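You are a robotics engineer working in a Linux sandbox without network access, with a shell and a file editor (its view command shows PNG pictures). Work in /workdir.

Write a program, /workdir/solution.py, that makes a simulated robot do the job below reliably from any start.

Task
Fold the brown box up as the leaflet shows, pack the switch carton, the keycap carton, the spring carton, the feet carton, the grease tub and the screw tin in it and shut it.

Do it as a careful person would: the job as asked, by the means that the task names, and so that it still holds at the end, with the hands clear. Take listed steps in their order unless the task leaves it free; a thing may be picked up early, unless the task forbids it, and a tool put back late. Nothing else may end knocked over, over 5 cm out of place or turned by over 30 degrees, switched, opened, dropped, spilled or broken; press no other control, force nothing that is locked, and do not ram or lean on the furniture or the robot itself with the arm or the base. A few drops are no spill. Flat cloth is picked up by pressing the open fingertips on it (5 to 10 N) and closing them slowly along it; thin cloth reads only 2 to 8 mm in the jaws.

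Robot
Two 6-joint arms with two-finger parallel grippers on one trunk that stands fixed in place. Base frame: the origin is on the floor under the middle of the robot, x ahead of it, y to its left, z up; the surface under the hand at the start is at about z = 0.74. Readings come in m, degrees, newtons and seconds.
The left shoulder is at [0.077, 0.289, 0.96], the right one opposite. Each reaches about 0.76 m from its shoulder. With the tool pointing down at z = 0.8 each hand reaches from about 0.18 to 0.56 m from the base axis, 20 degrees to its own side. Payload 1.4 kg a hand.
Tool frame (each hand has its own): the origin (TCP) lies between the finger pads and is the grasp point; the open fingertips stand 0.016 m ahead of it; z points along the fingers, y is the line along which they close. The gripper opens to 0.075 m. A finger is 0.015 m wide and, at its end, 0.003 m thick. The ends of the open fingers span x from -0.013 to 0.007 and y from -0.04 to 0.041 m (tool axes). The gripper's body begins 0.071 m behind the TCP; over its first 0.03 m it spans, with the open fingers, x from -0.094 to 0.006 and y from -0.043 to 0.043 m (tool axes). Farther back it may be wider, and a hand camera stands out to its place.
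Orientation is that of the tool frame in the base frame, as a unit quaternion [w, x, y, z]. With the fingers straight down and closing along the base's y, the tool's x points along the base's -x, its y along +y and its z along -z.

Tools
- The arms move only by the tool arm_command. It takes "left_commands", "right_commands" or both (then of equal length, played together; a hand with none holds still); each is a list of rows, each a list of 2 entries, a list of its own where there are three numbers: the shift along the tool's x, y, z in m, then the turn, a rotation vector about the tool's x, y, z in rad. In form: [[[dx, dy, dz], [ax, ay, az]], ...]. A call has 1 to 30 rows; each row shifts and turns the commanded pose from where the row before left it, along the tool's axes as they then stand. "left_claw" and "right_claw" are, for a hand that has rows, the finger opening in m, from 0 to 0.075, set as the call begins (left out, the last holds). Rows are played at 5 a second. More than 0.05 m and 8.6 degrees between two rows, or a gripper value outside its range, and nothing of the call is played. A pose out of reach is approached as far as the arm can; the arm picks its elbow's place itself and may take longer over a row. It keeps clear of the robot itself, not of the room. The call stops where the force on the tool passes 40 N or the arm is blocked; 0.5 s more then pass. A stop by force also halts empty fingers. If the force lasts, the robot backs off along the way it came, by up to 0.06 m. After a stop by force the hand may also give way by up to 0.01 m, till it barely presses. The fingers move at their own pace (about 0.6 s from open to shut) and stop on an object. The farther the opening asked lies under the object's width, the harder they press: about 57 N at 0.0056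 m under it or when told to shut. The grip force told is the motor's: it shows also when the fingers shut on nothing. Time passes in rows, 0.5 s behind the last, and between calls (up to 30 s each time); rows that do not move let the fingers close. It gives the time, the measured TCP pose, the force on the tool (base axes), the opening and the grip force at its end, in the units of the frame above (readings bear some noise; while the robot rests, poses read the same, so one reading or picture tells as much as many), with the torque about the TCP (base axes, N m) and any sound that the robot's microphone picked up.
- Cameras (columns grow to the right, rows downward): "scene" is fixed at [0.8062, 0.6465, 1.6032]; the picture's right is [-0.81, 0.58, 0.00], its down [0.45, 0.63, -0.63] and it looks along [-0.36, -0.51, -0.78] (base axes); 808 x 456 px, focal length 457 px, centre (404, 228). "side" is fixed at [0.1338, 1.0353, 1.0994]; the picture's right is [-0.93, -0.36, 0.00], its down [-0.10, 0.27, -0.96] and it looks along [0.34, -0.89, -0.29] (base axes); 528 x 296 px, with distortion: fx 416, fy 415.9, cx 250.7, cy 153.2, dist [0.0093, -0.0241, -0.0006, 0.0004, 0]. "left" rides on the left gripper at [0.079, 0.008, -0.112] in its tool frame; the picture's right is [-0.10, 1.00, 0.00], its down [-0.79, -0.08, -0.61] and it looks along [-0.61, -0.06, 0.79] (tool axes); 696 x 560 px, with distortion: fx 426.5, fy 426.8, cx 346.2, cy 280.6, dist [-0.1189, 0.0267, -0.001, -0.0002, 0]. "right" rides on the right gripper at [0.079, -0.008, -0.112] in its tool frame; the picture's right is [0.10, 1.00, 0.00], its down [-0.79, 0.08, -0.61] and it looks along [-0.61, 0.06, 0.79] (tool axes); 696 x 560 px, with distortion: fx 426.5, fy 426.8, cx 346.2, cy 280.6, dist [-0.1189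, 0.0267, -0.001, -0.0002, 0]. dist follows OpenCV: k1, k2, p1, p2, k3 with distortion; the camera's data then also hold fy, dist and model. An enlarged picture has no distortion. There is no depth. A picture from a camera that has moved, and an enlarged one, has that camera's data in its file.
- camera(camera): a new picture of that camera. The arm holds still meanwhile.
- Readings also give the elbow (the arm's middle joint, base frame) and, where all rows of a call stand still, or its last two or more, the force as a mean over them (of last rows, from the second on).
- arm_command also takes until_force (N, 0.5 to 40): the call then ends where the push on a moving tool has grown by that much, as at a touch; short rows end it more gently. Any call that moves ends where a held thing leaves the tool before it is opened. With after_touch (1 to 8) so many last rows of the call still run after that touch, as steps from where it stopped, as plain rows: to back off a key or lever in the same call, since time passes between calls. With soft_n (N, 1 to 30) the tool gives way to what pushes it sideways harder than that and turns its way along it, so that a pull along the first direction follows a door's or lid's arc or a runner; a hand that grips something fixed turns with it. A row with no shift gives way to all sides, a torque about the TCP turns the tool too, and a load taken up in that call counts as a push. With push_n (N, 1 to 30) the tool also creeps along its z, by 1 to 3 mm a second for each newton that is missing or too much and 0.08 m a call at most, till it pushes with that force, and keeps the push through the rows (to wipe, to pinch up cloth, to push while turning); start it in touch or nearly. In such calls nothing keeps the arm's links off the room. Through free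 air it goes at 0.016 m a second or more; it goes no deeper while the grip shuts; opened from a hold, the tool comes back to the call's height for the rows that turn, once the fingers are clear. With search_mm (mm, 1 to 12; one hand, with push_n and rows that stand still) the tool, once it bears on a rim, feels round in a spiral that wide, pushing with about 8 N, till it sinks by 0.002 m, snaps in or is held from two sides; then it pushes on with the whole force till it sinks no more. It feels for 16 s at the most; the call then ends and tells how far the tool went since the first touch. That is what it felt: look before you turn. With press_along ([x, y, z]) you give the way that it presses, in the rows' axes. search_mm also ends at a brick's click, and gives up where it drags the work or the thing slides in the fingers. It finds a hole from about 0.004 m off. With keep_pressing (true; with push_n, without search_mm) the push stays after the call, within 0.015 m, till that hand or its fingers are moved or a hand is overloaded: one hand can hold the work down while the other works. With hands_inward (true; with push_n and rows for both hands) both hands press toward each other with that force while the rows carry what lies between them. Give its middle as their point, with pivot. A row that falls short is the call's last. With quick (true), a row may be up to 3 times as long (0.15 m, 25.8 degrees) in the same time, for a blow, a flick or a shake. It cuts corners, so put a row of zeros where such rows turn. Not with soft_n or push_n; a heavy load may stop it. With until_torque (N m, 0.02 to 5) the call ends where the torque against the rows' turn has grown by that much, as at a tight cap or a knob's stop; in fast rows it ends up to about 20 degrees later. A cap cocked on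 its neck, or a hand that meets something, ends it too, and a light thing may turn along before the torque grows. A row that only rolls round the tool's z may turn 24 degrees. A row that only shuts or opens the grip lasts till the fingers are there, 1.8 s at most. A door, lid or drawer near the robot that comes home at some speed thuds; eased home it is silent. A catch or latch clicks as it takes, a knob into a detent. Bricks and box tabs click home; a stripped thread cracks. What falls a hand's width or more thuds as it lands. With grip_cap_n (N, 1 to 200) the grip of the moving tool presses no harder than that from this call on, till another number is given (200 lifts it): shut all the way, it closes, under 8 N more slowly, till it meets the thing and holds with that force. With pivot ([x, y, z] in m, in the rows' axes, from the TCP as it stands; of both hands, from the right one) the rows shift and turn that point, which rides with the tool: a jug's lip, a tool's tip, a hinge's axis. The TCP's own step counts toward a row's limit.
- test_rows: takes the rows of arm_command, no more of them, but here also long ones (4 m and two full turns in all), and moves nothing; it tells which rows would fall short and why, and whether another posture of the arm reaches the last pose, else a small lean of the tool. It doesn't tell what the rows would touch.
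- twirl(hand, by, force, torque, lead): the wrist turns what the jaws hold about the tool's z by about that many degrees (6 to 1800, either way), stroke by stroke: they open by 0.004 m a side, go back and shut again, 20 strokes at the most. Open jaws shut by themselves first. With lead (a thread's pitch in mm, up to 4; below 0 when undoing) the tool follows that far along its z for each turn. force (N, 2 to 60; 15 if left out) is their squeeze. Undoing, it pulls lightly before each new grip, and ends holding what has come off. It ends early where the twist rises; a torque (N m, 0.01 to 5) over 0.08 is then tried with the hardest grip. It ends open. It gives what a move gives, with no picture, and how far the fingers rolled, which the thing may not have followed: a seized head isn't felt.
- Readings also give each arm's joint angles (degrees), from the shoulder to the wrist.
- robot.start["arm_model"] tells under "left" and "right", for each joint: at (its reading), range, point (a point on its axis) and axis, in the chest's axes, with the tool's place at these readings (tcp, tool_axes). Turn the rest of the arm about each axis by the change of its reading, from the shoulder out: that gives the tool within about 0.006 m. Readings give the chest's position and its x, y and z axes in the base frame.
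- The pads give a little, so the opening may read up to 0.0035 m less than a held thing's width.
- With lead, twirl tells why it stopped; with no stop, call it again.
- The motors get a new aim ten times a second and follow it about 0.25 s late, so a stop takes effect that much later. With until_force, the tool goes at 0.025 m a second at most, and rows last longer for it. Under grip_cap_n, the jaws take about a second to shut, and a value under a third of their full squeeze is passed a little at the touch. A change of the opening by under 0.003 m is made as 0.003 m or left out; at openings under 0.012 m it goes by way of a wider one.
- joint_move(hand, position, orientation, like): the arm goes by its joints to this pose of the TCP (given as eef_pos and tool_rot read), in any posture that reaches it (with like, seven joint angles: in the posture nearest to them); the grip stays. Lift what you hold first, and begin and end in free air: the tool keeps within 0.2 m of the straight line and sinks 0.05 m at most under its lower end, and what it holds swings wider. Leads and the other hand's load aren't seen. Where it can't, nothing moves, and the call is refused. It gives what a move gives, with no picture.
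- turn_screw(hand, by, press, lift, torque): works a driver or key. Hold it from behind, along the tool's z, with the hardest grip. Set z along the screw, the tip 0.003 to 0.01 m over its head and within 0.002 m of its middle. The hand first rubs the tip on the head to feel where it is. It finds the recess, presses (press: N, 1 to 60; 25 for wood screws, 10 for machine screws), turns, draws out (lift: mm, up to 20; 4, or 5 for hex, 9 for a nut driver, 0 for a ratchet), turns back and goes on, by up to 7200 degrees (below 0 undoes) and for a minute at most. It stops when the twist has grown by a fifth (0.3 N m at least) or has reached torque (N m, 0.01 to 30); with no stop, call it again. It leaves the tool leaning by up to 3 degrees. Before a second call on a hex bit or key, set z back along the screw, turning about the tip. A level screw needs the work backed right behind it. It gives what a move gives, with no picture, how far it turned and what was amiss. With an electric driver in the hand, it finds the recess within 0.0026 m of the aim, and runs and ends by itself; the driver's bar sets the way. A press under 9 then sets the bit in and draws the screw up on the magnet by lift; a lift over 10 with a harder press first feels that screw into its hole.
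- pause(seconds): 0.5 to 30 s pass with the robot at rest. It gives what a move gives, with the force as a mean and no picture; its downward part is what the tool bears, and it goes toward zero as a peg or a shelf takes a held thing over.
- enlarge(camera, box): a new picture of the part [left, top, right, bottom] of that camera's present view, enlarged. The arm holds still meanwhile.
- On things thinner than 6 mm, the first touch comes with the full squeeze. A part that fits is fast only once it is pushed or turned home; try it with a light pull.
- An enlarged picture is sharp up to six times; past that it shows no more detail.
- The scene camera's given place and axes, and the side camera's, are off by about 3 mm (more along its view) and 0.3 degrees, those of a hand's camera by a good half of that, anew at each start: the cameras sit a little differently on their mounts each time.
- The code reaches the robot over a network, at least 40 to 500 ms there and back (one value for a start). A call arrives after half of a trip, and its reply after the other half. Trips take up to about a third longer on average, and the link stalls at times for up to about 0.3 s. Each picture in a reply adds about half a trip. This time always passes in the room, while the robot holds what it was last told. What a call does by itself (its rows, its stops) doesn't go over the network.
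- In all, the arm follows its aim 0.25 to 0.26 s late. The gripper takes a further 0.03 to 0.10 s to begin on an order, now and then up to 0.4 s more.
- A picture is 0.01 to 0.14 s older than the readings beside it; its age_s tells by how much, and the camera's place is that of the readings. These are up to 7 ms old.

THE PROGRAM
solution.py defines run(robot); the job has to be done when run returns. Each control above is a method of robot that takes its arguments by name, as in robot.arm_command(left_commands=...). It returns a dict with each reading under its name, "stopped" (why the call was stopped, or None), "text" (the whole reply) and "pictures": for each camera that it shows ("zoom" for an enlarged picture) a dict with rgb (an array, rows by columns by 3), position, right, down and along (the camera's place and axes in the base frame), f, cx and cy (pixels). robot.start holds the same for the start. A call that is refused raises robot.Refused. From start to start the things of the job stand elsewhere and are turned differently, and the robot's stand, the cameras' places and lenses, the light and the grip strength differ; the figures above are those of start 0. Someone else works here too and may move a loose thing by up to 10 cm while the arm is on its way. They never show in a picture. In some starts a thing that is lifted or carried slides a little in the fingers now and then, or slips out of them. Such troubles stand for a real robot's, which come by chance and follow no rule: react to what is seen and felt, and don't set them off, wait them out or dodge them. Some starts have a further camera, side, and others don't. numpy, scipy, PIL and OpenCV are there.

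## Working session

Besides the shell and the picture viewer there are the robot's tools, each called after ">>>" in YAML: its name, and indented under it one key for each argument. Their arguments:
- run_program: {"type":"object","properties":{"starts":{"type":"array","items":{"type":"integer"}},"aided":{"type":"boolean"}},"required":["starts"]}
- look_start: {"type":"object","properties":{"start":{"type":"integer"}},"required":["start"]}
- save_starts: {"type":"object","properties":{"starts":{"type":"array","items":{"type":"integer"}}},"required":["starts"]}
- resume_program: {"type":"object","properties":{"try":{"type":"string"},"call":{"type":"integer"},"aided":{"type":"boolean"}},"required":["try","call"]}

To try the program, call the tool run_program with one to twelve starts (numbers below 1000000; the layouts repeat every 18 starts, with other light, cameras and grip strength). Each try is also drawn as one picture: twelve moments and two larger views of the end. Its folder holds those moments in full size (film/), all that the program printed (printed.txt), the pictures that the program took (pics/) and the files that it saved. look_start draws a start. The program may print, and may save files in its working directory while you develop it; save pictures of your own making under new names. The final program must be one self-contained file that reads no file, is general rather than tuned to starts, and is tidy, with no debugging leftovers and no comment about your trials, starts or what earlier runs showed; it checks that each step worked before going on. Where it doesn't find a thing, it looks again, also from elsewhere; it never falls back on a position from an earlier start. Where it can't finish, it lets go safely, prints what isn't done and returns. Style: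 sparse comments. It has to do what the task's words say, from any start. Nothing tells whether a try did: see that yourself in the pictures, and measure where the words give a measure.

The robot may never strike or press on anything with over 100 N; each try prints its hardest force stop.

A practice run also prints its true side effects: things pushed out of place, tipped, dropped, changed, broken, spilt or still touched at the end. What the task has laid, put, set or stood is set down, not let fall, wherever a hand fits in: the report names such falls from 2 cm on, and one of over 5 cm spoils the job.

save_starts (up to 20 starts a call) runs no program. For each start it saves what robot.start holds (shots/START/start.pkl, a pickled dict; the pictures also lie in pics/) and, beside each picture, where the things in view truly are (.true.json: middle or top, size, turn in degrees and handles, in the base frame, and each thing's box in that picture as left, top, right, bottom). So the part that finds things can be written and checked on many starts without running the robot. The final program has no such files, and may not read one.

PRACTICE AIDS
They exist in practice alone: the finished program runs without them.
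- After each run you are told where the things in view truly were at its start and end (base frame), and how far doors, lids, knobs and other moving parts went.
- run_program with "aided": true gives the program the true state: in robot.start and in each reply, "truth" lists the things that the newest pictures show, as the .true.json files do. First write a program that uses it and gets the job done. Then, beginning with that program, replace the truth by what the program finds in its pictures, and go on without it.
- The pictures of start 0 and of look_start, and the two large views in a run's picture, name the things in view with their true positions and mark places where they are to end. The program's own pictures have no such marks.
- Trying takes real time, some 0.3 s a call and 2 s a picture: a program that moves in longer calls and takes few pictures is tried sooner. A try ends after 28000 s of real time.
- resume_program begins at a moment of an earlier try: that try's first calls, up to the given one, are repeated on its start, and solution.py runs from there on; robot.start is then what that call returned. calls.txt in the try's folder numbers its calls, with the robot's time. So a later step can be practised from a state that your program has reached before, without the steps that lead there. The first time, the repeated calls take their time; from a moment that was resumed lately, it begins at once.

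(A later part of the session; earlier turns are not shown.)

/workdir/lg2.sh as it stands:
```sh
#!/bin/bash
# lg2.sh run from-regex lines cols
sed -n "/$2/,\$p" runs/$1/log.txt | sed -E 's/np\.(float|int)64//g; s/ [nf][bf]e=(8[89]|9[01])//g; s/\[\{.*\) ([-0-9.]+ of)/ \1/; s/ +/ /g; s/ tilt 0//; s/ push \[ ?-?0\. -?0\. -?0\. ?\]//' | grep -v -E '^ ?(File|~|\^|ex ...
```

```bash
cd /workdir && sed -n '1,74p;153,278p;339,655p' fold.py
```

```text
# ---------------------------------------------------------------- folding

WALLED = {"near": 90, "far": 90, "front": 90, "rim": 82, "inner": 98, "near front ear": 90, "far front ear": 90}
STATIONS = {"near side": (0.385, 0.215, 22), "ears": (0.388, 0.21, -10), "front": (0.385, 0.19, -6), "roll": (0.39, 0.115, 1),
            "near wing": (0.42, 0.105, 12), "far wing": (0.375, 0.125, 50), "packing": (0.38, 0.1, -4)}
EDGE = 0.274


def stationed(box, station):
    return box.but(zip(PLACE, STATIONS[station] + (0, 0, 0)))


def apart(a, b):
    """About how far a corner of the base lies from its place in another state."""
    return math.hypot(a["x"] - b["x"], a["y"] - b["y"]) + 0.13 * math.radians(abs(a["yaw"] - b["yaw"]))


def blend(a, b, u):
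    return a.but({key: a[key] + u * (b[key] - a[key]) for key in a})


def tipped(box, degrees, hinge="back"):
    """The box tipped about a crease so that its front rises, or for less than 0 about its front crease."""
    rise = PANELS[hinge][1][1] * math.sin(math.radians(abs(degrees)))
    return box.but({hinge: box[hinge] + max(degrees, 0)}, roll=-degrees, z=rise)


def bent(box, name, by):
    """The box with a panel turned further; creases in a row share the turn."""
    names = lineage(name)[:-1] if name in ("inner", "tuck") else [name]
    return box.but({name: box[name] + by / len(names) for name in names})


def squared(box, name):
    return box.but({name: max(box[name], 91)}) if name in ("near", "far") else box


def slope(box):
    return box["front"] + box["rim"] + box["inner"]


def spread(box):
    """How wide the jaws that cradle the lid can be, with the lower finger above the table."""
    return 0.004 * round(np.interp(box["back"] + box["lid"], (35, 75), (8, 17)))


def face(box, name, r, off=0.0):
    """The point of a panel's outer face r (mm) from the middle of its crease, or off (mm) outside it."""
    return apply(crease(box, name), (polar(r, box[name]) + polar(1.5 + off, box[name] - 90)) / 1000)


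class Grasp:
    """A hand's hold on a panel by its faces: r from the crease, along it, slanting toward its end."""

    def __init__(self, name, r, along, slant, flip, inset=0.0):
        self.name, self.r, self.along, self.slant, self.flip, self.inset = name, r, along, slant, flip, inset

    def __repr__(self):
        return str((self.r, self.along, self.slant, self.flip))

    def tool(self, box, back=0.0, aside=0.0):
        degrees = box[self.name]
        return crease(box, self.name) @ at(polar(self.r, degrees, self.along) + polar(aside - self.inset, degrees - 90),
                                           astride(degrees, self.flip * self.slant, self.flip), TIP + EZ * back / 1000)


def wall_grasps(name):
    r, inset = (22, 3.5) if name == "front" else (33, 0.0)
    return [(0.1 * abs(slant) + 0.03 * abs(along), Grasp(name, r, along, slant, flip, inset))
            for along in (0, -25, 25, -45, 45) for slant in (0, 10, -10, 20, -20, 30, -30) for flip in (1, -1)]


    def grips(self, arm):
        return arm.opening > 0.001 and self.rig.reply[arm.name + "_grasp_force"] > 0.8

    def pinch(self, grasps, plans, aheads=(0,), arms=None, spots=None, avoid=None, also=()):
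        """Takes a panel by its faces, so that one of the plans (cost, states of the box) can follow.

        grasps holds (cost, grasp); the hand may come at a low panel steeper, by one of aheads (degrees).
        With spots, the other hand first holds the box down at one of them."""
        rig, name = self.rig, grasps[0][1].name

        def onset(grasp, ahead, back):
            turned, sine = self.box.but({name: self.box[name] + ahead}), math.sin(math.radians(ahead))
            opening = 0.024 + 0.0004 * ahead + 0.003 * grasp.inset
            if abs(grasp.slant) > 50:
                return shifted(grasp.tool(turned, back), -self.box.panels()[name][:3, 2] * grasp.r * sine / 1000), opening
            back = back * (1 + 0.08 * grasp.inset) - 0.6 * max(ahead - 31, 0)
            return grasp.tool(turned, back, 0.5 * (grasp.r + width(name)) * sine), opening

        options = [(cost + more + 0.25 * ahead, arm, (grasp, ahead, plan),
                    [onset(grasp, ahead, back) + (self.box,) for back in (40, 0)] + [(grasp.tool(box), CARD, box) for box in plan])
                   for arm in arms or (self.left, self.right) for cost, grasp in grasps for more, plan in plans for ahead in aheads]
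        if grasps[0][1].inset:
            also = ("rim", "inner", "near front ear", "far front ear")
        while True:
            arm, (grasp, ahead, plan) = self.choose(options, (name,) + also, f"the {name} panel", [] if spots else avoid)
            try:
                if spots:
                    poses = [onset(grasp, ahead, back)[0] for back in (40, 0)] + [grasp.tool(box, back) for box in plan for back in (0, 45)]
                    self.weigh(self.other(arm), spots, 9, arm.hull(poses) + arm.hull())
                break
            except NoWay:
                options = [option for option in options if (option[2][0].slant, option[2][0].flip) != (grasp.slant, grasp.flip)]
        arm.contact = TIP
        self.approach(arm, lambda: onset(grasp, ahead, 40), **{name: 3})
        rig.move(arm, onset(grasp, ahead, 0)[0], step=0.012)
        if (inv(arm.goal) @ arm.now)[2, 3] < -0.014:
            raise Trouble(f"the {arm.name} hand doesn't get over the {name} panel")
        self.box = bent(self.box, name, ahead)
        shut = grasp.tool(self.box)
        self.holds[arm] = grasp
        rig.play({arm: line(arm.goal, shut, 0.008) + [shut] * 3}, {arm: 0.0}, grip_cap_n=200)
        state(self, arm)
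        self.check_holds()
        return arm, plan

    def check_holds(self):
        for arm, grasp in self.holds.items():
            if not self.grips(arm) or arm.opening > 0.007 + 0.002 * grasp.inset:
                raise Trouble(f"the {arm.name} hand has no hold on the {grasp.name} panel")

    def steer(self, arms, box, pushes=None, step=0.01, degrees=4.0):
        """Brings the box to a new state by the panels that these arms hold."""
        n = 2
        for arm in arms:
            ends = [self.holds[arm].tool(blend(self.box, box, u)) for u in np.linspace(0, 1, 5)]
            n = max(n, math.ceil(sum(len(line(A, B, step / 10, degrees / 10)) for A, B in zip(ends[:-1], ends[1:])) / 10))
        states = [blend(self.box, box, (i + 1) / n) for i in range(n)]
        self.rig.play({arm: list(map(self.holds[arm].tool, states)) for arm in arms}, {}, pushes)
        self.box = Box(box)
        self.check_holds()

    def release(self, arm):
        self.rig.press(arm, 0 * EZ, 4)
        self.rig.grip(arm, 0.026 + 0.002 * self.holds.pop(arm).inset)
        self.withdraw(arm)

    def carry(self, arm, place):
        """Slides the box by the wall that an arm holds, lifting it a little."""
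        goal = self.box.but({key: place[key] for key in PLACE})
        self.rig.press(arm, -3 * EZ, 3)
        self.holds[arm].r += 1000 * np.clip((arm.now - arm.goal)[2, 3], -0.003, 0.008)
        if apart(self.box, goal) > 0.01:
            self.rig.press(arm, 1.5 * EZ, 2)
            self.steer([arm], goal, step=0.006, degrees=2)
            for _ in range(3):
                self.rig.track(arm, arm.goal, [(EX, -2.5, 2.5), (EY, -2.5, 2.5), (EZ, 1.5, 1.5)])
            state(self, arm)
            self.rig.press(arm, -1 * EZ, 3)

    def bring(self, station, within=0.015):
        """Draws the box to a station by whichever wall a hand gets at."""
        walls = ["front"] if "front" in self.locked else []
        walls += [name for name in ("near", "far") if self.box[name] > 65]
        for _ in range(3):
            goal = stationed(self.box, station)
            if apart(self.box, goal) < within:
                return
            for name in walls:
                plans = [(40 * (1 - part), [squared(blend(self.box, goal, u * part), name) for u in (0.5, 1)]) for part in (1, 0.5)]
                with contextlib.suppress(NoWay):
                    arm, plan = self.pinch(wall_grasps(name), plans, [squared(self.box, name)[name] - self.box[name]])
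                    break
            else:
                raise NoWay("no hand gets at the box")
            self.carry(arm, plan[1])
            self.release(arm)
            self.look(arm, **({} if name in self.locked else {name: 5}))
            self.rest(arm)

    def hold(self, arm, station, force=10):
        """The arm holds the box down at a station: the left by the near side, the right by the finished front wall."""
        if arm not in self.holds:
            self.bring(station, 0.06)
            name = "front" if arm is self.right else "near"
            placed = squared(stationed(self.box, station), name)
            if arm is self.right:
                grasps = wall_grasps("front")
                states = [tipped(placed, -16)] + [stationed(self.box, name) for name in ("near wing", "far wing", "packing")]
            else:
                best, states = (0, [tipped(placed, 21, "lid")]) if station == "ears" else (20, [tipped(placed, 14), stationed(placed, "roll")])
                grasps = [(0.6 * abs(slant - best), Grasp("near", 33, -42, slant, flip)) for slant in (20, 15, 10, 0) for flip in (1, -1)]
            self.pinch(grasps, [(0, states)], [placed[name] - self.box[name]], [arm])
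        before = self.box
        self.carry(arm, stationed(self.box, station))
        self.rig.press(arm, -force * EZ, 4)
        if self.box is not before:
            self.look()

    def overbend(self, arm, name, to, rest):
        """Holds a pinched panel far over till its crease has given, and brings it back to where it will stay."""
        self.steer([arm], self.box.but({name: to}), {arm: 0 * EZ}, degrees=3)
        snap(self, f'{name} {to}', 1000 * apply(inv(self.box.frame), arm.now[:3, 3]), 0.3); state(self, arm)
        self.pause(18)
        self.steer([arm], self.box.but({name: max(settled(rest, to, 99), 70)}), degrees=6)
        self.box[name] = settled(rest, to, 99)

    def bend(self, name, grasps, least, angles, aheads=(0,), yields=(), **more):
        """Bends a standing panel far over, so that it springs back to least degrees or more."""
        for _ in range(4):
            rest = self.box[name]
            if rest >= least:
                break
            plans = [(angles[0] - to, [self.box.but(yields if a > 125 else (), **{name: a}) for a in np.linspace(max(rest, aheads[-1]), to, 5)])
                     for to in angles]
            arm, plan = self.pinch(grasps, plans, aheads, [self.left], **more)
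            self.overbend(arm, name, plan[-1][name], rest)
            self.release(arm)
            self.look(arm, **{name: 8})
        if self.box[name] < least - 4:
            raise Trouble(f"the {name} won't stay folded")
        self.locked.add(name)

    def ears(self):
        for side, across in (("near", 1), ("far", -1)):
            names = [name for name in offspring(side)[1:] if name not in self.locked]
            if names and self.weight is None:
                self.bring("ears")
            for name in names:
                if self.weight is None or name == names[0]:
                    self.rest(self.left)
                up = np.sign(crease(self.box, name)[2, 1])
                grasps = [(0.2 * abs(lean), Grasp(name, r, 8 * up, -up * (90 + lean), flip))
                          for r in (42, 38, 33) for lean in (0, 10, -10, -20, -30) for flip in (1, -1)]
                self.bend(name, grasps, 83, (152, 148, 144), (0, 14, 24), spots=[("inner", across * x, -172) for x in (75, 40, 0, -40)])
        self.rest(self.left)
        self.rest(self.right)

    def front(self):
        """The left hand tips the box so that the right can take the flat front by its faces and raise it."""
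        rig, left, right = self.rig, self.left, self.right
        if self.box["front"] > 30:
            return
        self.hold(left, "front", 0)
        flat = self.box
        self.steer([left], tipped(flat, 14), {left: 1.0 * EZ}, degrees=2)
        self.look(roll=3, pitch=2, z=0.004, front=2, back=3)
        flat = flat.but({key: self.box[key] for key in ("x", "y", "yaw")})
        grasps = [(0.1 * abs(slant) + 0.05 * abs(along), Grasp("inner", 30, along, slant, flip))
                  for along in (0, -20, 20, -40, 40) for slant in (0, 15, -15, 30, -30) for flip in (1, -1)]
        plans = [(-1.0 * less, [flat.but(front=40, rim=3, inner=7), flat.but(front=90, inner=less)]) for less in (0, -6, -12, -18)]
        half, up = self.pinch(grasps, plans, (20, 27, 34), [right])[1]
        right.contact = TIP + 0.037 * EZ
        self.steer([left, right], half, {left: -12 * EZ, right: 3 * half.panels()["front"][:3, 2]})
        for u in np.minimum(np.arange(1, 33) / 18, 1):
            box = blend(half, up, u)
            rig.track(right, self.holds[right].tool(box), [(box.panels()["front"][:3, 2], 0, 7)], share=0.4)
        self.box = up
        snap(self, 'front up', size=0.4); state(self, left); state(self, right)
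        self.steer([right], up.but(front=settled(0, 90, 99)), {right: 0 * EZ, left: -12 * EZ})
        right.contact = TIP
        self.release(right)
        self.rest(right)
        self.look(front=8, rim=3, inner=8)
        if self.box["front"] < 30:
            raise Trouble("the front wall won't stay up")

    def roll(self):
        """A finger rolls the inner wall over the ears, with the other finger behind the front wall."""
        rig, arm = self.rig, self.right

        def shape(angle):
            first = self.box
            upright = first.but(front=90, rim=first["rim"] + 14, inner=first["inner"] + 8)
            marks = [first, upright] + [first.but(front=front, rim=rim, inner=total - front - rim) for total, front, rim in (
                (165, 90, 58), (180, 86, 70), (225, 88, 85), (270, 90, 90)) if total > slope(upright)]
            front, rim = (np.interp(angle, list(map(slope, marks)), [mark[name] for mark in marks]) for name in ("front", "rim"))
            return first.but(front=front, rim=rim, inner=angle - front - rim)

        def hand(angle):
            return [np.interp(angle, (50, 130, 180, 200, 225, 240), values) for values in (
                (42, 30, 22, 18, 7, 0), (27, 27, 29, 30, 35, 39), (0.01, 0.05, 0.05, 0.045, 0.037, 0.031))]

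        def tool(way, angle=0.0, back=0.0):
            angle = max(angle, slope(self.box))
            (along, slant, flip), (lean, r, opening), box = way, hand(angle), shape(angle)
            point = polar(r, box["inner"], along) + polar(1.5 + back, box["inner"] - 90)
            R = box.frame[:3, :3] @ rot(EX, lean) @ rot(EY, slant) @ frame(-EZ, flip * EY)
            return at(1000 * apply(crease(box, "inner"), point / 1000), R, TIP + EY * flip * opening / 2)

        angles = np.maximum((0, 115, 165, 200, 240), slope(self.box))
        options = [(0.1 * abs(way[1]) + 0.05 * abs(way[0]), arm, way, [(tool(way, a), hand(a)[2], shape(a)) for a in angles])
                   for way in itertools.product((0, -15, 15, 30), (0, -10, 10, -20), (1, -1))]
        way = self.choose(options, ("front", "rim", "inner", "near front ear", "far front ear"), "the inner wall")[1]
        self.approach(arm, lambda: (tool(way, back=20) @ pose(-0.02 * EZ), hand(slope(self.box))[2]), front=4, rim=3, inner=4)
        rig.move(arm, tool(way, back=12), tool(way, back=4), step=0.008)
        inward = self.box.frame[:3, 1]
        for angle in np.r_[np.arange(0, 163, 5.5), np.arange(165, 241, 3.75)]:
            if angle > slope(self.box) + 2:
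                least, most = (np.interp(angle, (130, 160, 175, 230), values) for values in ((0, 0, -2, -2), (2, 1, 0, 1)))
                arm.contact = TIP + EY * way[2] * arm.opening / 2
                rig.track(arm, tool(way, angle), [(inward, least, most), (EZ, -8 if angle < 222 else -3, 2)], hand(angle)[2], 0.4)
                if angle in (195, 225): state(self, arm); snap(self, f'{angle:.0f}', (0, -70, 30), 0.25)
        state(self, arm)
        if (arm.now - arm.goal)[2, 3] > 0.02:
            raise Trouble("the inner wall doesn't go down")
        self.box = shape(270)
        arm.contact = TIP
        upright = at(1000 * apply(self.box.frame, (way[0] / 1000, -0.078, 0.018)), arm.goal[:3, :3])
        rig.play({arm: [shifted(upright, 0.005 * inward)] + [upright] * 3}, {arm: 0.0}, {arm: 0 * EZ}, grip_cap_n=200)

    def lock(self):
        """Works the inner wall over the base, strokes it down and presses on its top till its tabs click into their slots."""
        rig, arm, B = self.rig, self.right, self.box.frame
        along, flip = 1000 * apply(inv(B), arm.goal[:3, 3])[0], np.sign(arm.goal[:3, 1] @ B[:3, 1])

        def tool(slant, inward=0.0, height=12.0, lean=0.0):
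            return B @ at((along, inward - 78, height), rot(EX, lean) @ rot(EY, slant) @ frame(-EZ, flip * EY))

        options = [(0.3 * abs(slant) + lean, arm, (slant, lean), [(tool(slant, 8, 12, lean), 0.028, self.box), (tool(slant, 0, 70), 0, self.box)])
                   for slant in range(-30, 11, 5) for lean in (-11, -8, -5)]
        slant, lean = self.choose(options, list(WALLED) + ["base", "table"], "the front wall")[1]
        rig.clicks = 0
        for _ in range(4):
            # Jaws that shut at a tilt lift the inner wall as they right themselves.
            rig.move(arm, tool(slant, 7, 14), tool(slant, 8, 12, lean), degrees=4, claw=0.028, push=-2 * EZ)
            rig.play({arm: [tool(slant, 4, 12, lean)] + [tool(slant, 0, 12, lean)] * 4}, {arm: 0.0})
            state(self, arm)
            rig.move(arm, tool(slant), degrees=3)
            state(self, arm); snap(self, 'in', (0, -70, 30), 0.25)
            if arm.opening < 0.0099:
                break
        else:
            raise Trouble("the inner wall doesn't pass over the base")
        rig.grip(arm, 0.0, 6, grip_cap_n=8)
        rig.press(arm, -18 * EZ, 4)
        rig.press(arm, 0 * EZ, 3)
        state(self, arm); snap(self, 'down', (0, -70, 30), 0.25)
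        middle = 1000 * apply(inv(B) @ arm.now, TIP)[1] + 78
        rig.grip(arm, 0.024, grip_cap_n=200)
        for inward in middle + np.array([1, 4, -2]):
            if rig.clicks >= 2:
                break
            rig.move(arm, tool(slant, inward, 72), step=0.012)
            rig.grip(arm, 0.0)
            rig.move(arm, tool(slant, inward, 63), step=0.006)
            rig.settle(arm)
            rig.move(arm, tool(slant, inward, 56), step=0.003)
            rig.press(arm, -16 * EZ, 5)
            state(self, arm); snap(self, 'top', (0, -70, 30), 0.25)
            rig.press(arm, 0 * EZ, 3)
        self.withdraw(arm)

    def wall(self):
        """Makes the double front wall."""
        if slope(self.box) < 255:
            self.front()
            self.hold(self.left, "roll")
            self.roll()
            self.release(self.left)
            self.rest(self.left)
            self.lock()
            self.rest(self.right)
            if self.rig.clicks < 2:
                self.look(self.right, afar=True, front=LOST, rim=4, inner=4)
                if self.box["front"] < 80 or slope(self.box) < 255:
                    raise Trouble("the tabs are not in their slots")
        self.box.update(WALLED)
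        self.locked.update(WALLED)
        self.look()

    def back(self):
        """The right hand tips the box by its front wall, so that the left can take the flat lid by its tuck and raise it."""
        left, right = self.left, self.right
        if self.box["back"] + self.box["lid"] > 38:
            return
        self.hold(right, "roll", 2)
        flat = self.box
        self.steer([right], tipped(flat, -16), degrees=2)
        self.look(roll=3, pitch=2, z=0.004, back=3, lid=3, tuck=3)
        flat = flat.but({key: self.box[key] for key in ("x", "y", "yaw")})
        grasps = [(0.1 * abs(slant) + 0.05 * abs(along), Grasp("tuck", 24, along, slant, flip))
                  for along in (0, -25, 25, -50, 50) for slant in (0, 15, -15, 30, -30, 45, -45) for flip in (1, -1)]
        plans = [(90 - to, [flat.but(back=35, lid=8, tuck=6), flat.but(back=to, lid=12, tuck=8), flat.but(back=42, lid=to - 22, tuck=4)])
                 for to in (88, 82, 76)]
        avoid = right.hull([right.goal, self.holds[right].tool(flat)])
        half, up, bowed = self.pinch(grasps, plans, (10, 17, 24, 31), [left], avoid=avoid)[1]
        self.steer([left, right], half, {right: -10 * EZ, left: half.panels()["back"][:3, :3] @ (0, 1.5, 0.8)})
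        self.steer([left], up, {left: up.panels()["back"][:3, :3] @ (0, 2, 0.7)})
        self.pause(14)
        snap(self, 'back up', (0, 100, 50), 0.5); state(self, left); state(self, right)
        self.steer([left], bowed, {left: bowed.panels()["lid"][:3, :3] @ (0, -3, 0.8)})
        self.pause(14)
        self.steer([left], up.but(back=34, lid=27, tuck=2), {left: 0 * EZ})
        self.release(left)
        self.rest(left)
        self.look(left, afar=True, back=8, lid=8, tuck=4)
        if self.box["back"] + self.box["lid"] < 38:
            raise Trouble("the lid won't stay up")

    def wings(self):
        for name in ("near wing", "far wing"):
            if name not in self.locked:
                self.hold(self.right, name)
                top = np.sign(crease(self.box, name)[:3, 1] @ self.box.panels()["lid"][:3, 1])
                grasps = [(0.3 * abs(slant - 75), Grasp(name, 36, 62 * top, -slant * top, top)) for slant in range(65, 101, 5)]
                self.bend(name, grasps, 86, (160, 155, 150), (0, 15, 30, 38, 45), dict(tuck=-30), also=("lid", "tuck"))
                self.rest(self.left)

    def tuck(self):
        """Bends the tuck only so far that it will still press on the inner wall and keep the lid shut."""
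        if self.box["tuck"] > 50:
            return
        self.hold(self.right, "near wing")
        loose = self.box
        grasps = [(0.1 * abs(slant) + 0.05 * abs(along), Grasp("tuck", 24, along, slant, flip))
                  for along in (0, -25, 25) for slant in (0, 15, -15, 30, -30) for flip in (1, -1)]
        plans = [(0.3 * (35 - slope + less), [loose.but(back=slope - 10, lid=10, tuck=114), bent(loose, "lid", -less).but(tuck=66)])
                 for slope in (35, 27, 20, 14) for less in (0, 12, 24)]
        arm, (low, free) = self.pinch(grasps, plans, (0, 10, 20), [self.left])
        self.steer([arm], low, degrees=3)
        snap(self, 'tuck', (0, 150, 50), 0.5); state(self, arm)
        self.pause(14)
        self.steer([arm], free, degrees=4)
        self.release(arm)
        self.rest(arm)
        self.look(arm, afar=True, back=8, lid=8, tuck=8)
        if self.box["tuck"] < 50:
            raise Trouble("the tuck won't stay folded")

    def poke(self, point, lean, way, opening=0.0):
        """The pose in which the front finger touches a point, leaning toward the box's back; way is slant and flip."""
        R = self.box.frame[:3, :3] @ rot(EX, lean) @ rot(EY, way[0]) @ frame(-EZ, way[1] * EY)
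        return at(1000 * point, R, TIP - EY * way[1] * opening / 2)

    def prop(self):
        """The right hand plants its shut fingers on the table against the front, so that the box can't slide that way."""
        arm = self.right

        def tool(way, off):
            return self.poke(apply(self.box.frame, np.array([0, -86 - off, off - 1.5]) / 1000), way[2], way)

        options = [(0.1 * abs(way[0]) + 0.3 * abs(way[2] - 50), arm, way, [(tool(way, off), 0, self.box) for off in (35, 2)])
                   for way in itertools.product((0, 15, -15, 30, -30), (1, -1), (40, 50, 58))]
        way = self.choose(options, ("table", "base", "front"), "the foot of the box")[1]
        arm.contact = TIP
        self.approach(arm, lambda: (tool(way, 35), 0.0))
        self.rig.move(arm, tool(way, 6), tool(way, 0), step=0.008)
        self.rig.press(arm, -9 * EZ, 4)
        self.weight = arm

    def cradle(self, way, box, off=0.0):
        """The pose with one fingertip on the lid and the other, if the hand can lean that far, behind the back wall."""
        upper = face(box, "lid", 67 - 10 * math.cos(math.radians(box["lid"])), off)
        span = (upper - face(box, "back", 43, off)) @ box.frame[:3, :3]
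        return self.poke(upper, -min(way[2], math.degrees(math.atan2(span[2], -span[1]))), way, spread(box))

    def lower(self):
        """The left hand rights the back wall, then leads the wings in between the sides."""
        rig, arm, loose = self.rig, self.left, self.box
        corners = [loose] + [loose.but(back=max(back, loose["back"]), lid=max(lid, loose["lid"]))
                             for back, lid in ((68, 48), (90, 32), (90, 32), (90, 68), (90, 68))]
        states = [blend(a, b, (i + 1) / n) for a, b, n in zip(corners, corners[1:], (12, 8, 4, 14, 3)) for i in range(n)]
        options = [(0.2 * abs(way[0]) + 0.5 * abs(way[2] - 66), arm, way,
                    [(self.cradle(way, loose, 15), spread(loose), loose)]
                    + [(self.cradle(way, box), spread(box), box) for box in states[::4] + [loose.but(back=90, lid=90, tuck=90)]])
                   for way in itertools.product((0, 10, -10, 20, -20, 30, -30), (1, -1), (56, 60, 66))]
        way = self.choose(options, ("lid", "back"), "the lid's back")[1]
        arm.contact = TIP
        self.travel(arm, self.cradle(way, loose, 15), spread(loose))
        rig.move(arm, self.cradle(way, loose), step=0.008)
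        for i, box in enumerate(states):
            rig.track(arm, self.cradle(way, box), [(-loose.frame[:3, 1], 0, np.interp(box["lid"], (55, 68), (4, 1))), (EZ, -5, 3)], spread(box))
            if i in (23,): snap(self, f'lower {i}', (0, 50, 60), 0.3); state(self, arm)
        self.box = states[-1]
        return way

    def insert(self, hold):
        """A right fingertip folds the tuck while the left hand lowers it in behind the inner wall."""
        rig, left, right = self.rig, self.left, self.right
        self.unweigh()

        def tool(way, box, off=0.0):
            return self.poke(face(box, "tuck", 27, off), 45, way)

        def course():
            return self.box.but(lid=68, tuck=112), self.box.but(lid=78, tuck=102)

        options = [(0.1 * abs(way[0]), right, way, [(tool(way, self.box, 25), 0, self.box)] + [(tool(way, box), 0, box) for box in course()])
                   for way in itertools.product((0, 10, -10, 20, -20), (1, -1))]
        way = self.choose(options, ("tuck", "lid", "rim", "inner", "front"), "the tuck")[1]
        self.approach(right, lambda: (tool(way, self.box, 25), 0.0), lid=4, tuck=4)
        folded, entered = course()
        inward = self.box.frame[:3, 1]
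        rig.move(right, tool(way, self.box, 4), step=0.006)
        for a, b, n in ((self.box, folded, 10), (folded, folded, 3), (folded, entered, 6)):
            for u in np.arange(1, n + 1) / n:
                box = blend(a, b, u)
                rig.track(right, tool(way, box), [(inward, 0, 6), (EZ, -3, 2)], share=0.7)
                rig.track(left, self.cradle(hold, box), [(inward, *[inward @ left.push] * 2), (EZ, -9, 2)])
            if a is b: snap(self, 'tucking', (0, -40, 60), 0.25); state(self, right); state(self, left)
        self.box = entered
        rig.play({right: [right.goal] * 4}, pushes={right: 0 * EZ, left: left.push * EZ})
        self.withdraw(right, 0.025)
        for u in np.linspace(0, 1, 8):
            rig.track(left, self.cradle(hold, entered.but(lid=78 + 10 * u)), [(EZ, -10, 2)])
        self.box = entered.but(lid=90, tuck=90)
        state(self, left)
        self.pause(15)
        rig.press(left, 0 * EZ, 4)
        self.withdraw(left)

    def shut(self):
        if self.box["back"] + self.box["lid"] > 176:
            return
        self.bring("packing", 0.03)
        self.prop()
        self.insert(self.lower())
        self.rest(self.left)
        self.rest(self.right)
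        self.pause(10)
        self.look(back=3, lid=10, tuck=4)
        if self.box["back"] + self.box["lid"] < 176:
            raise Trouble("the lid doesn't stay shut")
```

```bash
cd /workdir && ./lg2.sh 073_start2 'choose the front wall' 16 190; echo; ./lg2.sh 073_start1 'choose the front wall' 62 190
```

```text
choose the front wall right (-15, -11) -14.0 of 19
 right tip [ 3.1 -68.5 23.2] lag [ 5.7 9.5 11.2] push [ 0. 0. -2.] F [-0. -2.7 6.4] open 9.3 grip 47.0
 right tip [ 0.2 -73.7 13. ] lag [2.9 4.3 1. ] push [ 0. 0. -2.] F [1. 3. 1.] open 8.6 grip 42.6
[14] in | x 0.3863 y 0.1213 yaw 2.7 z 0.743 tilt 1 front=90 inner=113 rim=67 near=88 far=88
 right tip [ -2.1 -76.9 12.9] lag [0.6 1.1 0.9] F [ 1.3 -0.3 -0.2] open 9.1 grip 10.2
[15] down | x 0.3846 y 0.1180 yaw 2.3 z 0.742 front=90 inner=102 rim=78 near=89 far=89
 TEXT 421 heard: click, click
 right tip [ -6.1 -77.3 54.3] lag [-3.4 -1.3 -1.7] push [ 0. 0. -16.] F [ 0.5 -0.1 18.1] open 0.0 grip 38.3
[16] top | x 0.3844 y 0.1169 yaw 2.3 z 0.742 rim=81 inner=98 front=90 near=89 far=89
look 427 0.64/281 err 3.8 -2.3 -0.5 
CHECKPOINT 3 call 427
choose the front panel right ((22, 0, 20, -1), 0, [{'x': 0.39, 'y': 0 -5.5 of 11
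look 430 0.64/281 0.62/62 [-0.2 -0.8 0.4] err 2.2 -2.4 -0.8 front=89/90
 right tip [ -0.6 -79. 20.6] lag [-0.6 -0.6 -1.5] F [-1.4 -1. 0.6] open 8.7 grip 52.3
look 437 0.74/275 err 1.0 2.3 -0.7 back=-2/? lid=-0/? tuck=0/?
choose the tuck panel left ((24, 25, -30, 1), 24, [{'x': 4.8 of 123

choose the front wall right (-15, -11) -14.0 of 19
 right tip [ 2.2 -63.5 21.4] lag [ 4.9 14.5 9.4] push [ 0. 0. -2.] F [1.7 0.9 4.6] open 8.7 grip 55.2
 right tip [ -3.9 -78.1 8.8] lag [-1.2 -0.1 -3.2] push [ 0. 0. -2.] F [3.6 3.4 0.9] open 8.4 grip 54.8
[15] in | x 0.3939 y 0.1146 yaw 1.3 z 0.742 front=90 inner=112 rim=68 near=88 far=88
 right tip [ -4.1 -78.8 7.3] lag [-1.4 -0.8 -4.7] F [ 0.3 -0. -1.1] open 9.1 grip 10.3
[16] down | x 0.3939 y 0.1143 yaw 1.3 z 0.742 front=90 inner=104 rim=76 near=89 far=89
 TEXT 442 heard: click, click
 right tip [ -4. -77.3 55.9] lag [-1.3 0.5 -0.1] push [ 0. 0. -16.] F [-0.4 -1. 17.9] open 0.0 grip 40.6
[17] top | x 0.3940 y 0.1139 yaw 1.2 z 0.741 rim=82 inner=97 front=90 near=89 far=89
look 448 0.62/280 err -1.6 -0.8 0.3 
CHECKPOINT 3 call 448
choose the front panel right ((22, 0, 20, -1), 0, [{'x': 0.39, 'y': 0 -5.5 of 11
astray {'front': 10}
look 451 0.64/273 0.37/93 [0.8 0.5 1.6] err -1.5 -1.0 0.2 front=99/90
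 right tip [ 2.2 -67. 26.1] lag [2.2 7.6 5. ] F [-1.6 -1.9 7.1] open 9.5 grip 55.0
astray {'back': 10, 'lid': 10, 'tuck': 10}
look 460 0.45/207 err -3.6 -2.9 0.9 front=99/90 rim=82/72 inner=98/109 back=33/? lid=-9/? tuck=-8/?
choose the tuck panel left ((24, 50, -45, 1), 10, [{'x': 10.0 of 165
astray {'back': 10, 'lid': 10, 'tuck': 10}
look 463 0.44/103 0.17/54 [-0.1 -0.3 -0.3] err -7.7 -4.6 3.6 front=99/90 rim=82/72 inner=98/109 tuck=-12/?
TROUBLE raising the lid the box doesn't look as expected
[18] trouble | x 0.3907 y 0.1088 yaw 1.9 z 0.75 tilt 5 inner=109 front=90 rim=72 near=89 far=89
 left tip [-66.1 318.3 104.9] lag [-1.3 -1.3 -3.2] F [ 0.2 1.1 -0.4] open 28.9 grip 0.0
 right tip [ 0.4 -74.8 17.2] lag [-3.8 -7.3 -4.3] push [ 0. -0.5 -1.9] F [ 0.6 1. -0.8] open 8.4 grip 55.2
choose a place to look from left [[-0.2531 0.8884 0.383 0.27 ]
 [ 0. -3.3 of 350
choose a place to look from right [[-0.1228 -0.9848 0.1228 0.3 ]
 [-0. -3.5 of 364
look 479 0.65/278 0.61/188 0.60/235 [-0.8 0.9 1.4] err -1.7 -0.9 0.3 rim=82/73 back=0/-0 lid=-0/0 tuck=0/1
choose the front panel right ((22, 0, 20, -1), (0.0), [{'x' -5.5 of 11
look 482 0.71/226 0.57/74 [0. 0.3 1. ] err -1.9 -0.8 0.2 front=100/90 rim=82/73 inner=98/106
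 right tip [ 2. -66.3 24.4] lag [2. 8.1 3.3] F [-1.6 -2.7 7.8] open 9.5 grip 55.0
 right tip [ 1.6 -67.5 32. ] lag [1.6 6.3 7.6] push [-0.6 -2. 1.5] F [-0.7 0.8 2.5] open 8.7 grip 54.8
look 496 0.58/230 err -2.4 -1.5 0.2 front=100/90 rim=82/71 inner=98/109
astray {'back': 10, 'lid': 10, 'tuck': 10}
look 498 0.47/120 err -6.9 -1.0 2.5 front=100/90 rim=82/69 inner=98/111 back=34/? lid=3/? tuck=-8/?
choose the tuck panel left ((24, 50, -45, 1), 10, [{'x': 10.0 of 180
astray {'back': 10, 'lid': 10}
look 501 0.43/113 0.31/47 [-0.1 0.8 -1. ] err -7.0 -1.5 2.5 front=100/90 rim=82/69 inner=98/111 tuck=-8/?
 left tip [-50.6 251.8 150.1] lag [-0.6 -2.3 -2. ] F [ 0.8 0.8 -0.2] open 0.0 grip 42.4
TROUBLE raising the lid the left hand has no hold on the tuck panel
[19] trouble | x 0.3904 y 0.1258 yaw 2.8 z 0.749 tilt 5 inner=111 front=90 rim=69 near=88 far=88
 left tip [-50.6 251.8 150.1] lag [-0.6 -2.3 -2. ] F [ 0.8 0.8 -0.2] open 0.0 grip 42.4
 right tip [ 0.6 -78.8 14. ] lag [-2.8 -7.5 -5.4] push [ 0. -0.5 -1.9] F [1.3 1.1 0.3] open 8.4 grip 54.9
choose a place to look from left [[-0.2531 0.8884 0.383 0.27 ]
 [ 0. -5.6 of 348
choose a place to look from right [[-0.1228 -0.9848 0.1228 0.3 ]
 [-0. -1.3 of 364
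look 521 0.66/262 0.59/183 0.59/234 [-0.3 0.7 1. ] err -1.9 -1.3 0.0 rim=82/70 back=1/-0 lid=-1/0 tuck=0/1
choose the front panel right ((22, 0, 20, -1), (0.0), [{'x' -5.3 of 11
look 524 0.69/227 0.61/74 [0.7 0.1 0.7] err -1.8 -1.4 0.2 front=100/90 rim=82/70 inner=98/109
 right tip [ 2. -65.6 24.8] lag [2. 8.6 3.8] F [-1.8 -2.8 6.8] open 9.1 grip 55.1
 right tip [ 0.8 -66.5 31.7] lag [0.8 7.2 7.8] push [-0.1 -2.5 1.5] F [0.3 2.6 2.1] open 8.4 grip 54.4
look 538 0.59/229 err -2.4 -1.9 0.1 front=100/90 rim=82/66 inner=98/114
astray {'back': 10, 'lid': 10, 'tuck': 10}
look 540 0.63/224 err -2.1 4.5 0.0 front=100/90 rim=82/64 inner=98/116 back=-10/? lid=13/? tuck=-9/?
choose the tuck panel left ((24, 0, -30, 1), 31, [{'x': ( 22.0 of 63
astray {'back': 10, 'tuck': 10}
look 543 0.60/149 0.25/108 [-0.1 -0.1 0.4] err -2.2 4.9 0.2 front=100/90 rim=82/64 inner=98/116 tuck=-7/1
 left tip [ -0.2 298.1 65.7] lag [-0.2 1.7 -5.7] F [ 0.2 3.3 -0.4] open 1.9 grip 54.9
[20] back up | x 0.3945 y 0.1452 yaw 3.1 z 0.745 tilt 3 inner=111 front=90 rim=69 tuck=4 near=88 lid=30
 left tip [ 5.4 76.8 233.4] lag [5.4 3.6 4.6] push [ 0. -0.4 2.1] F [0.2 1.3 0. ] open 1.9 grip 54.8
```

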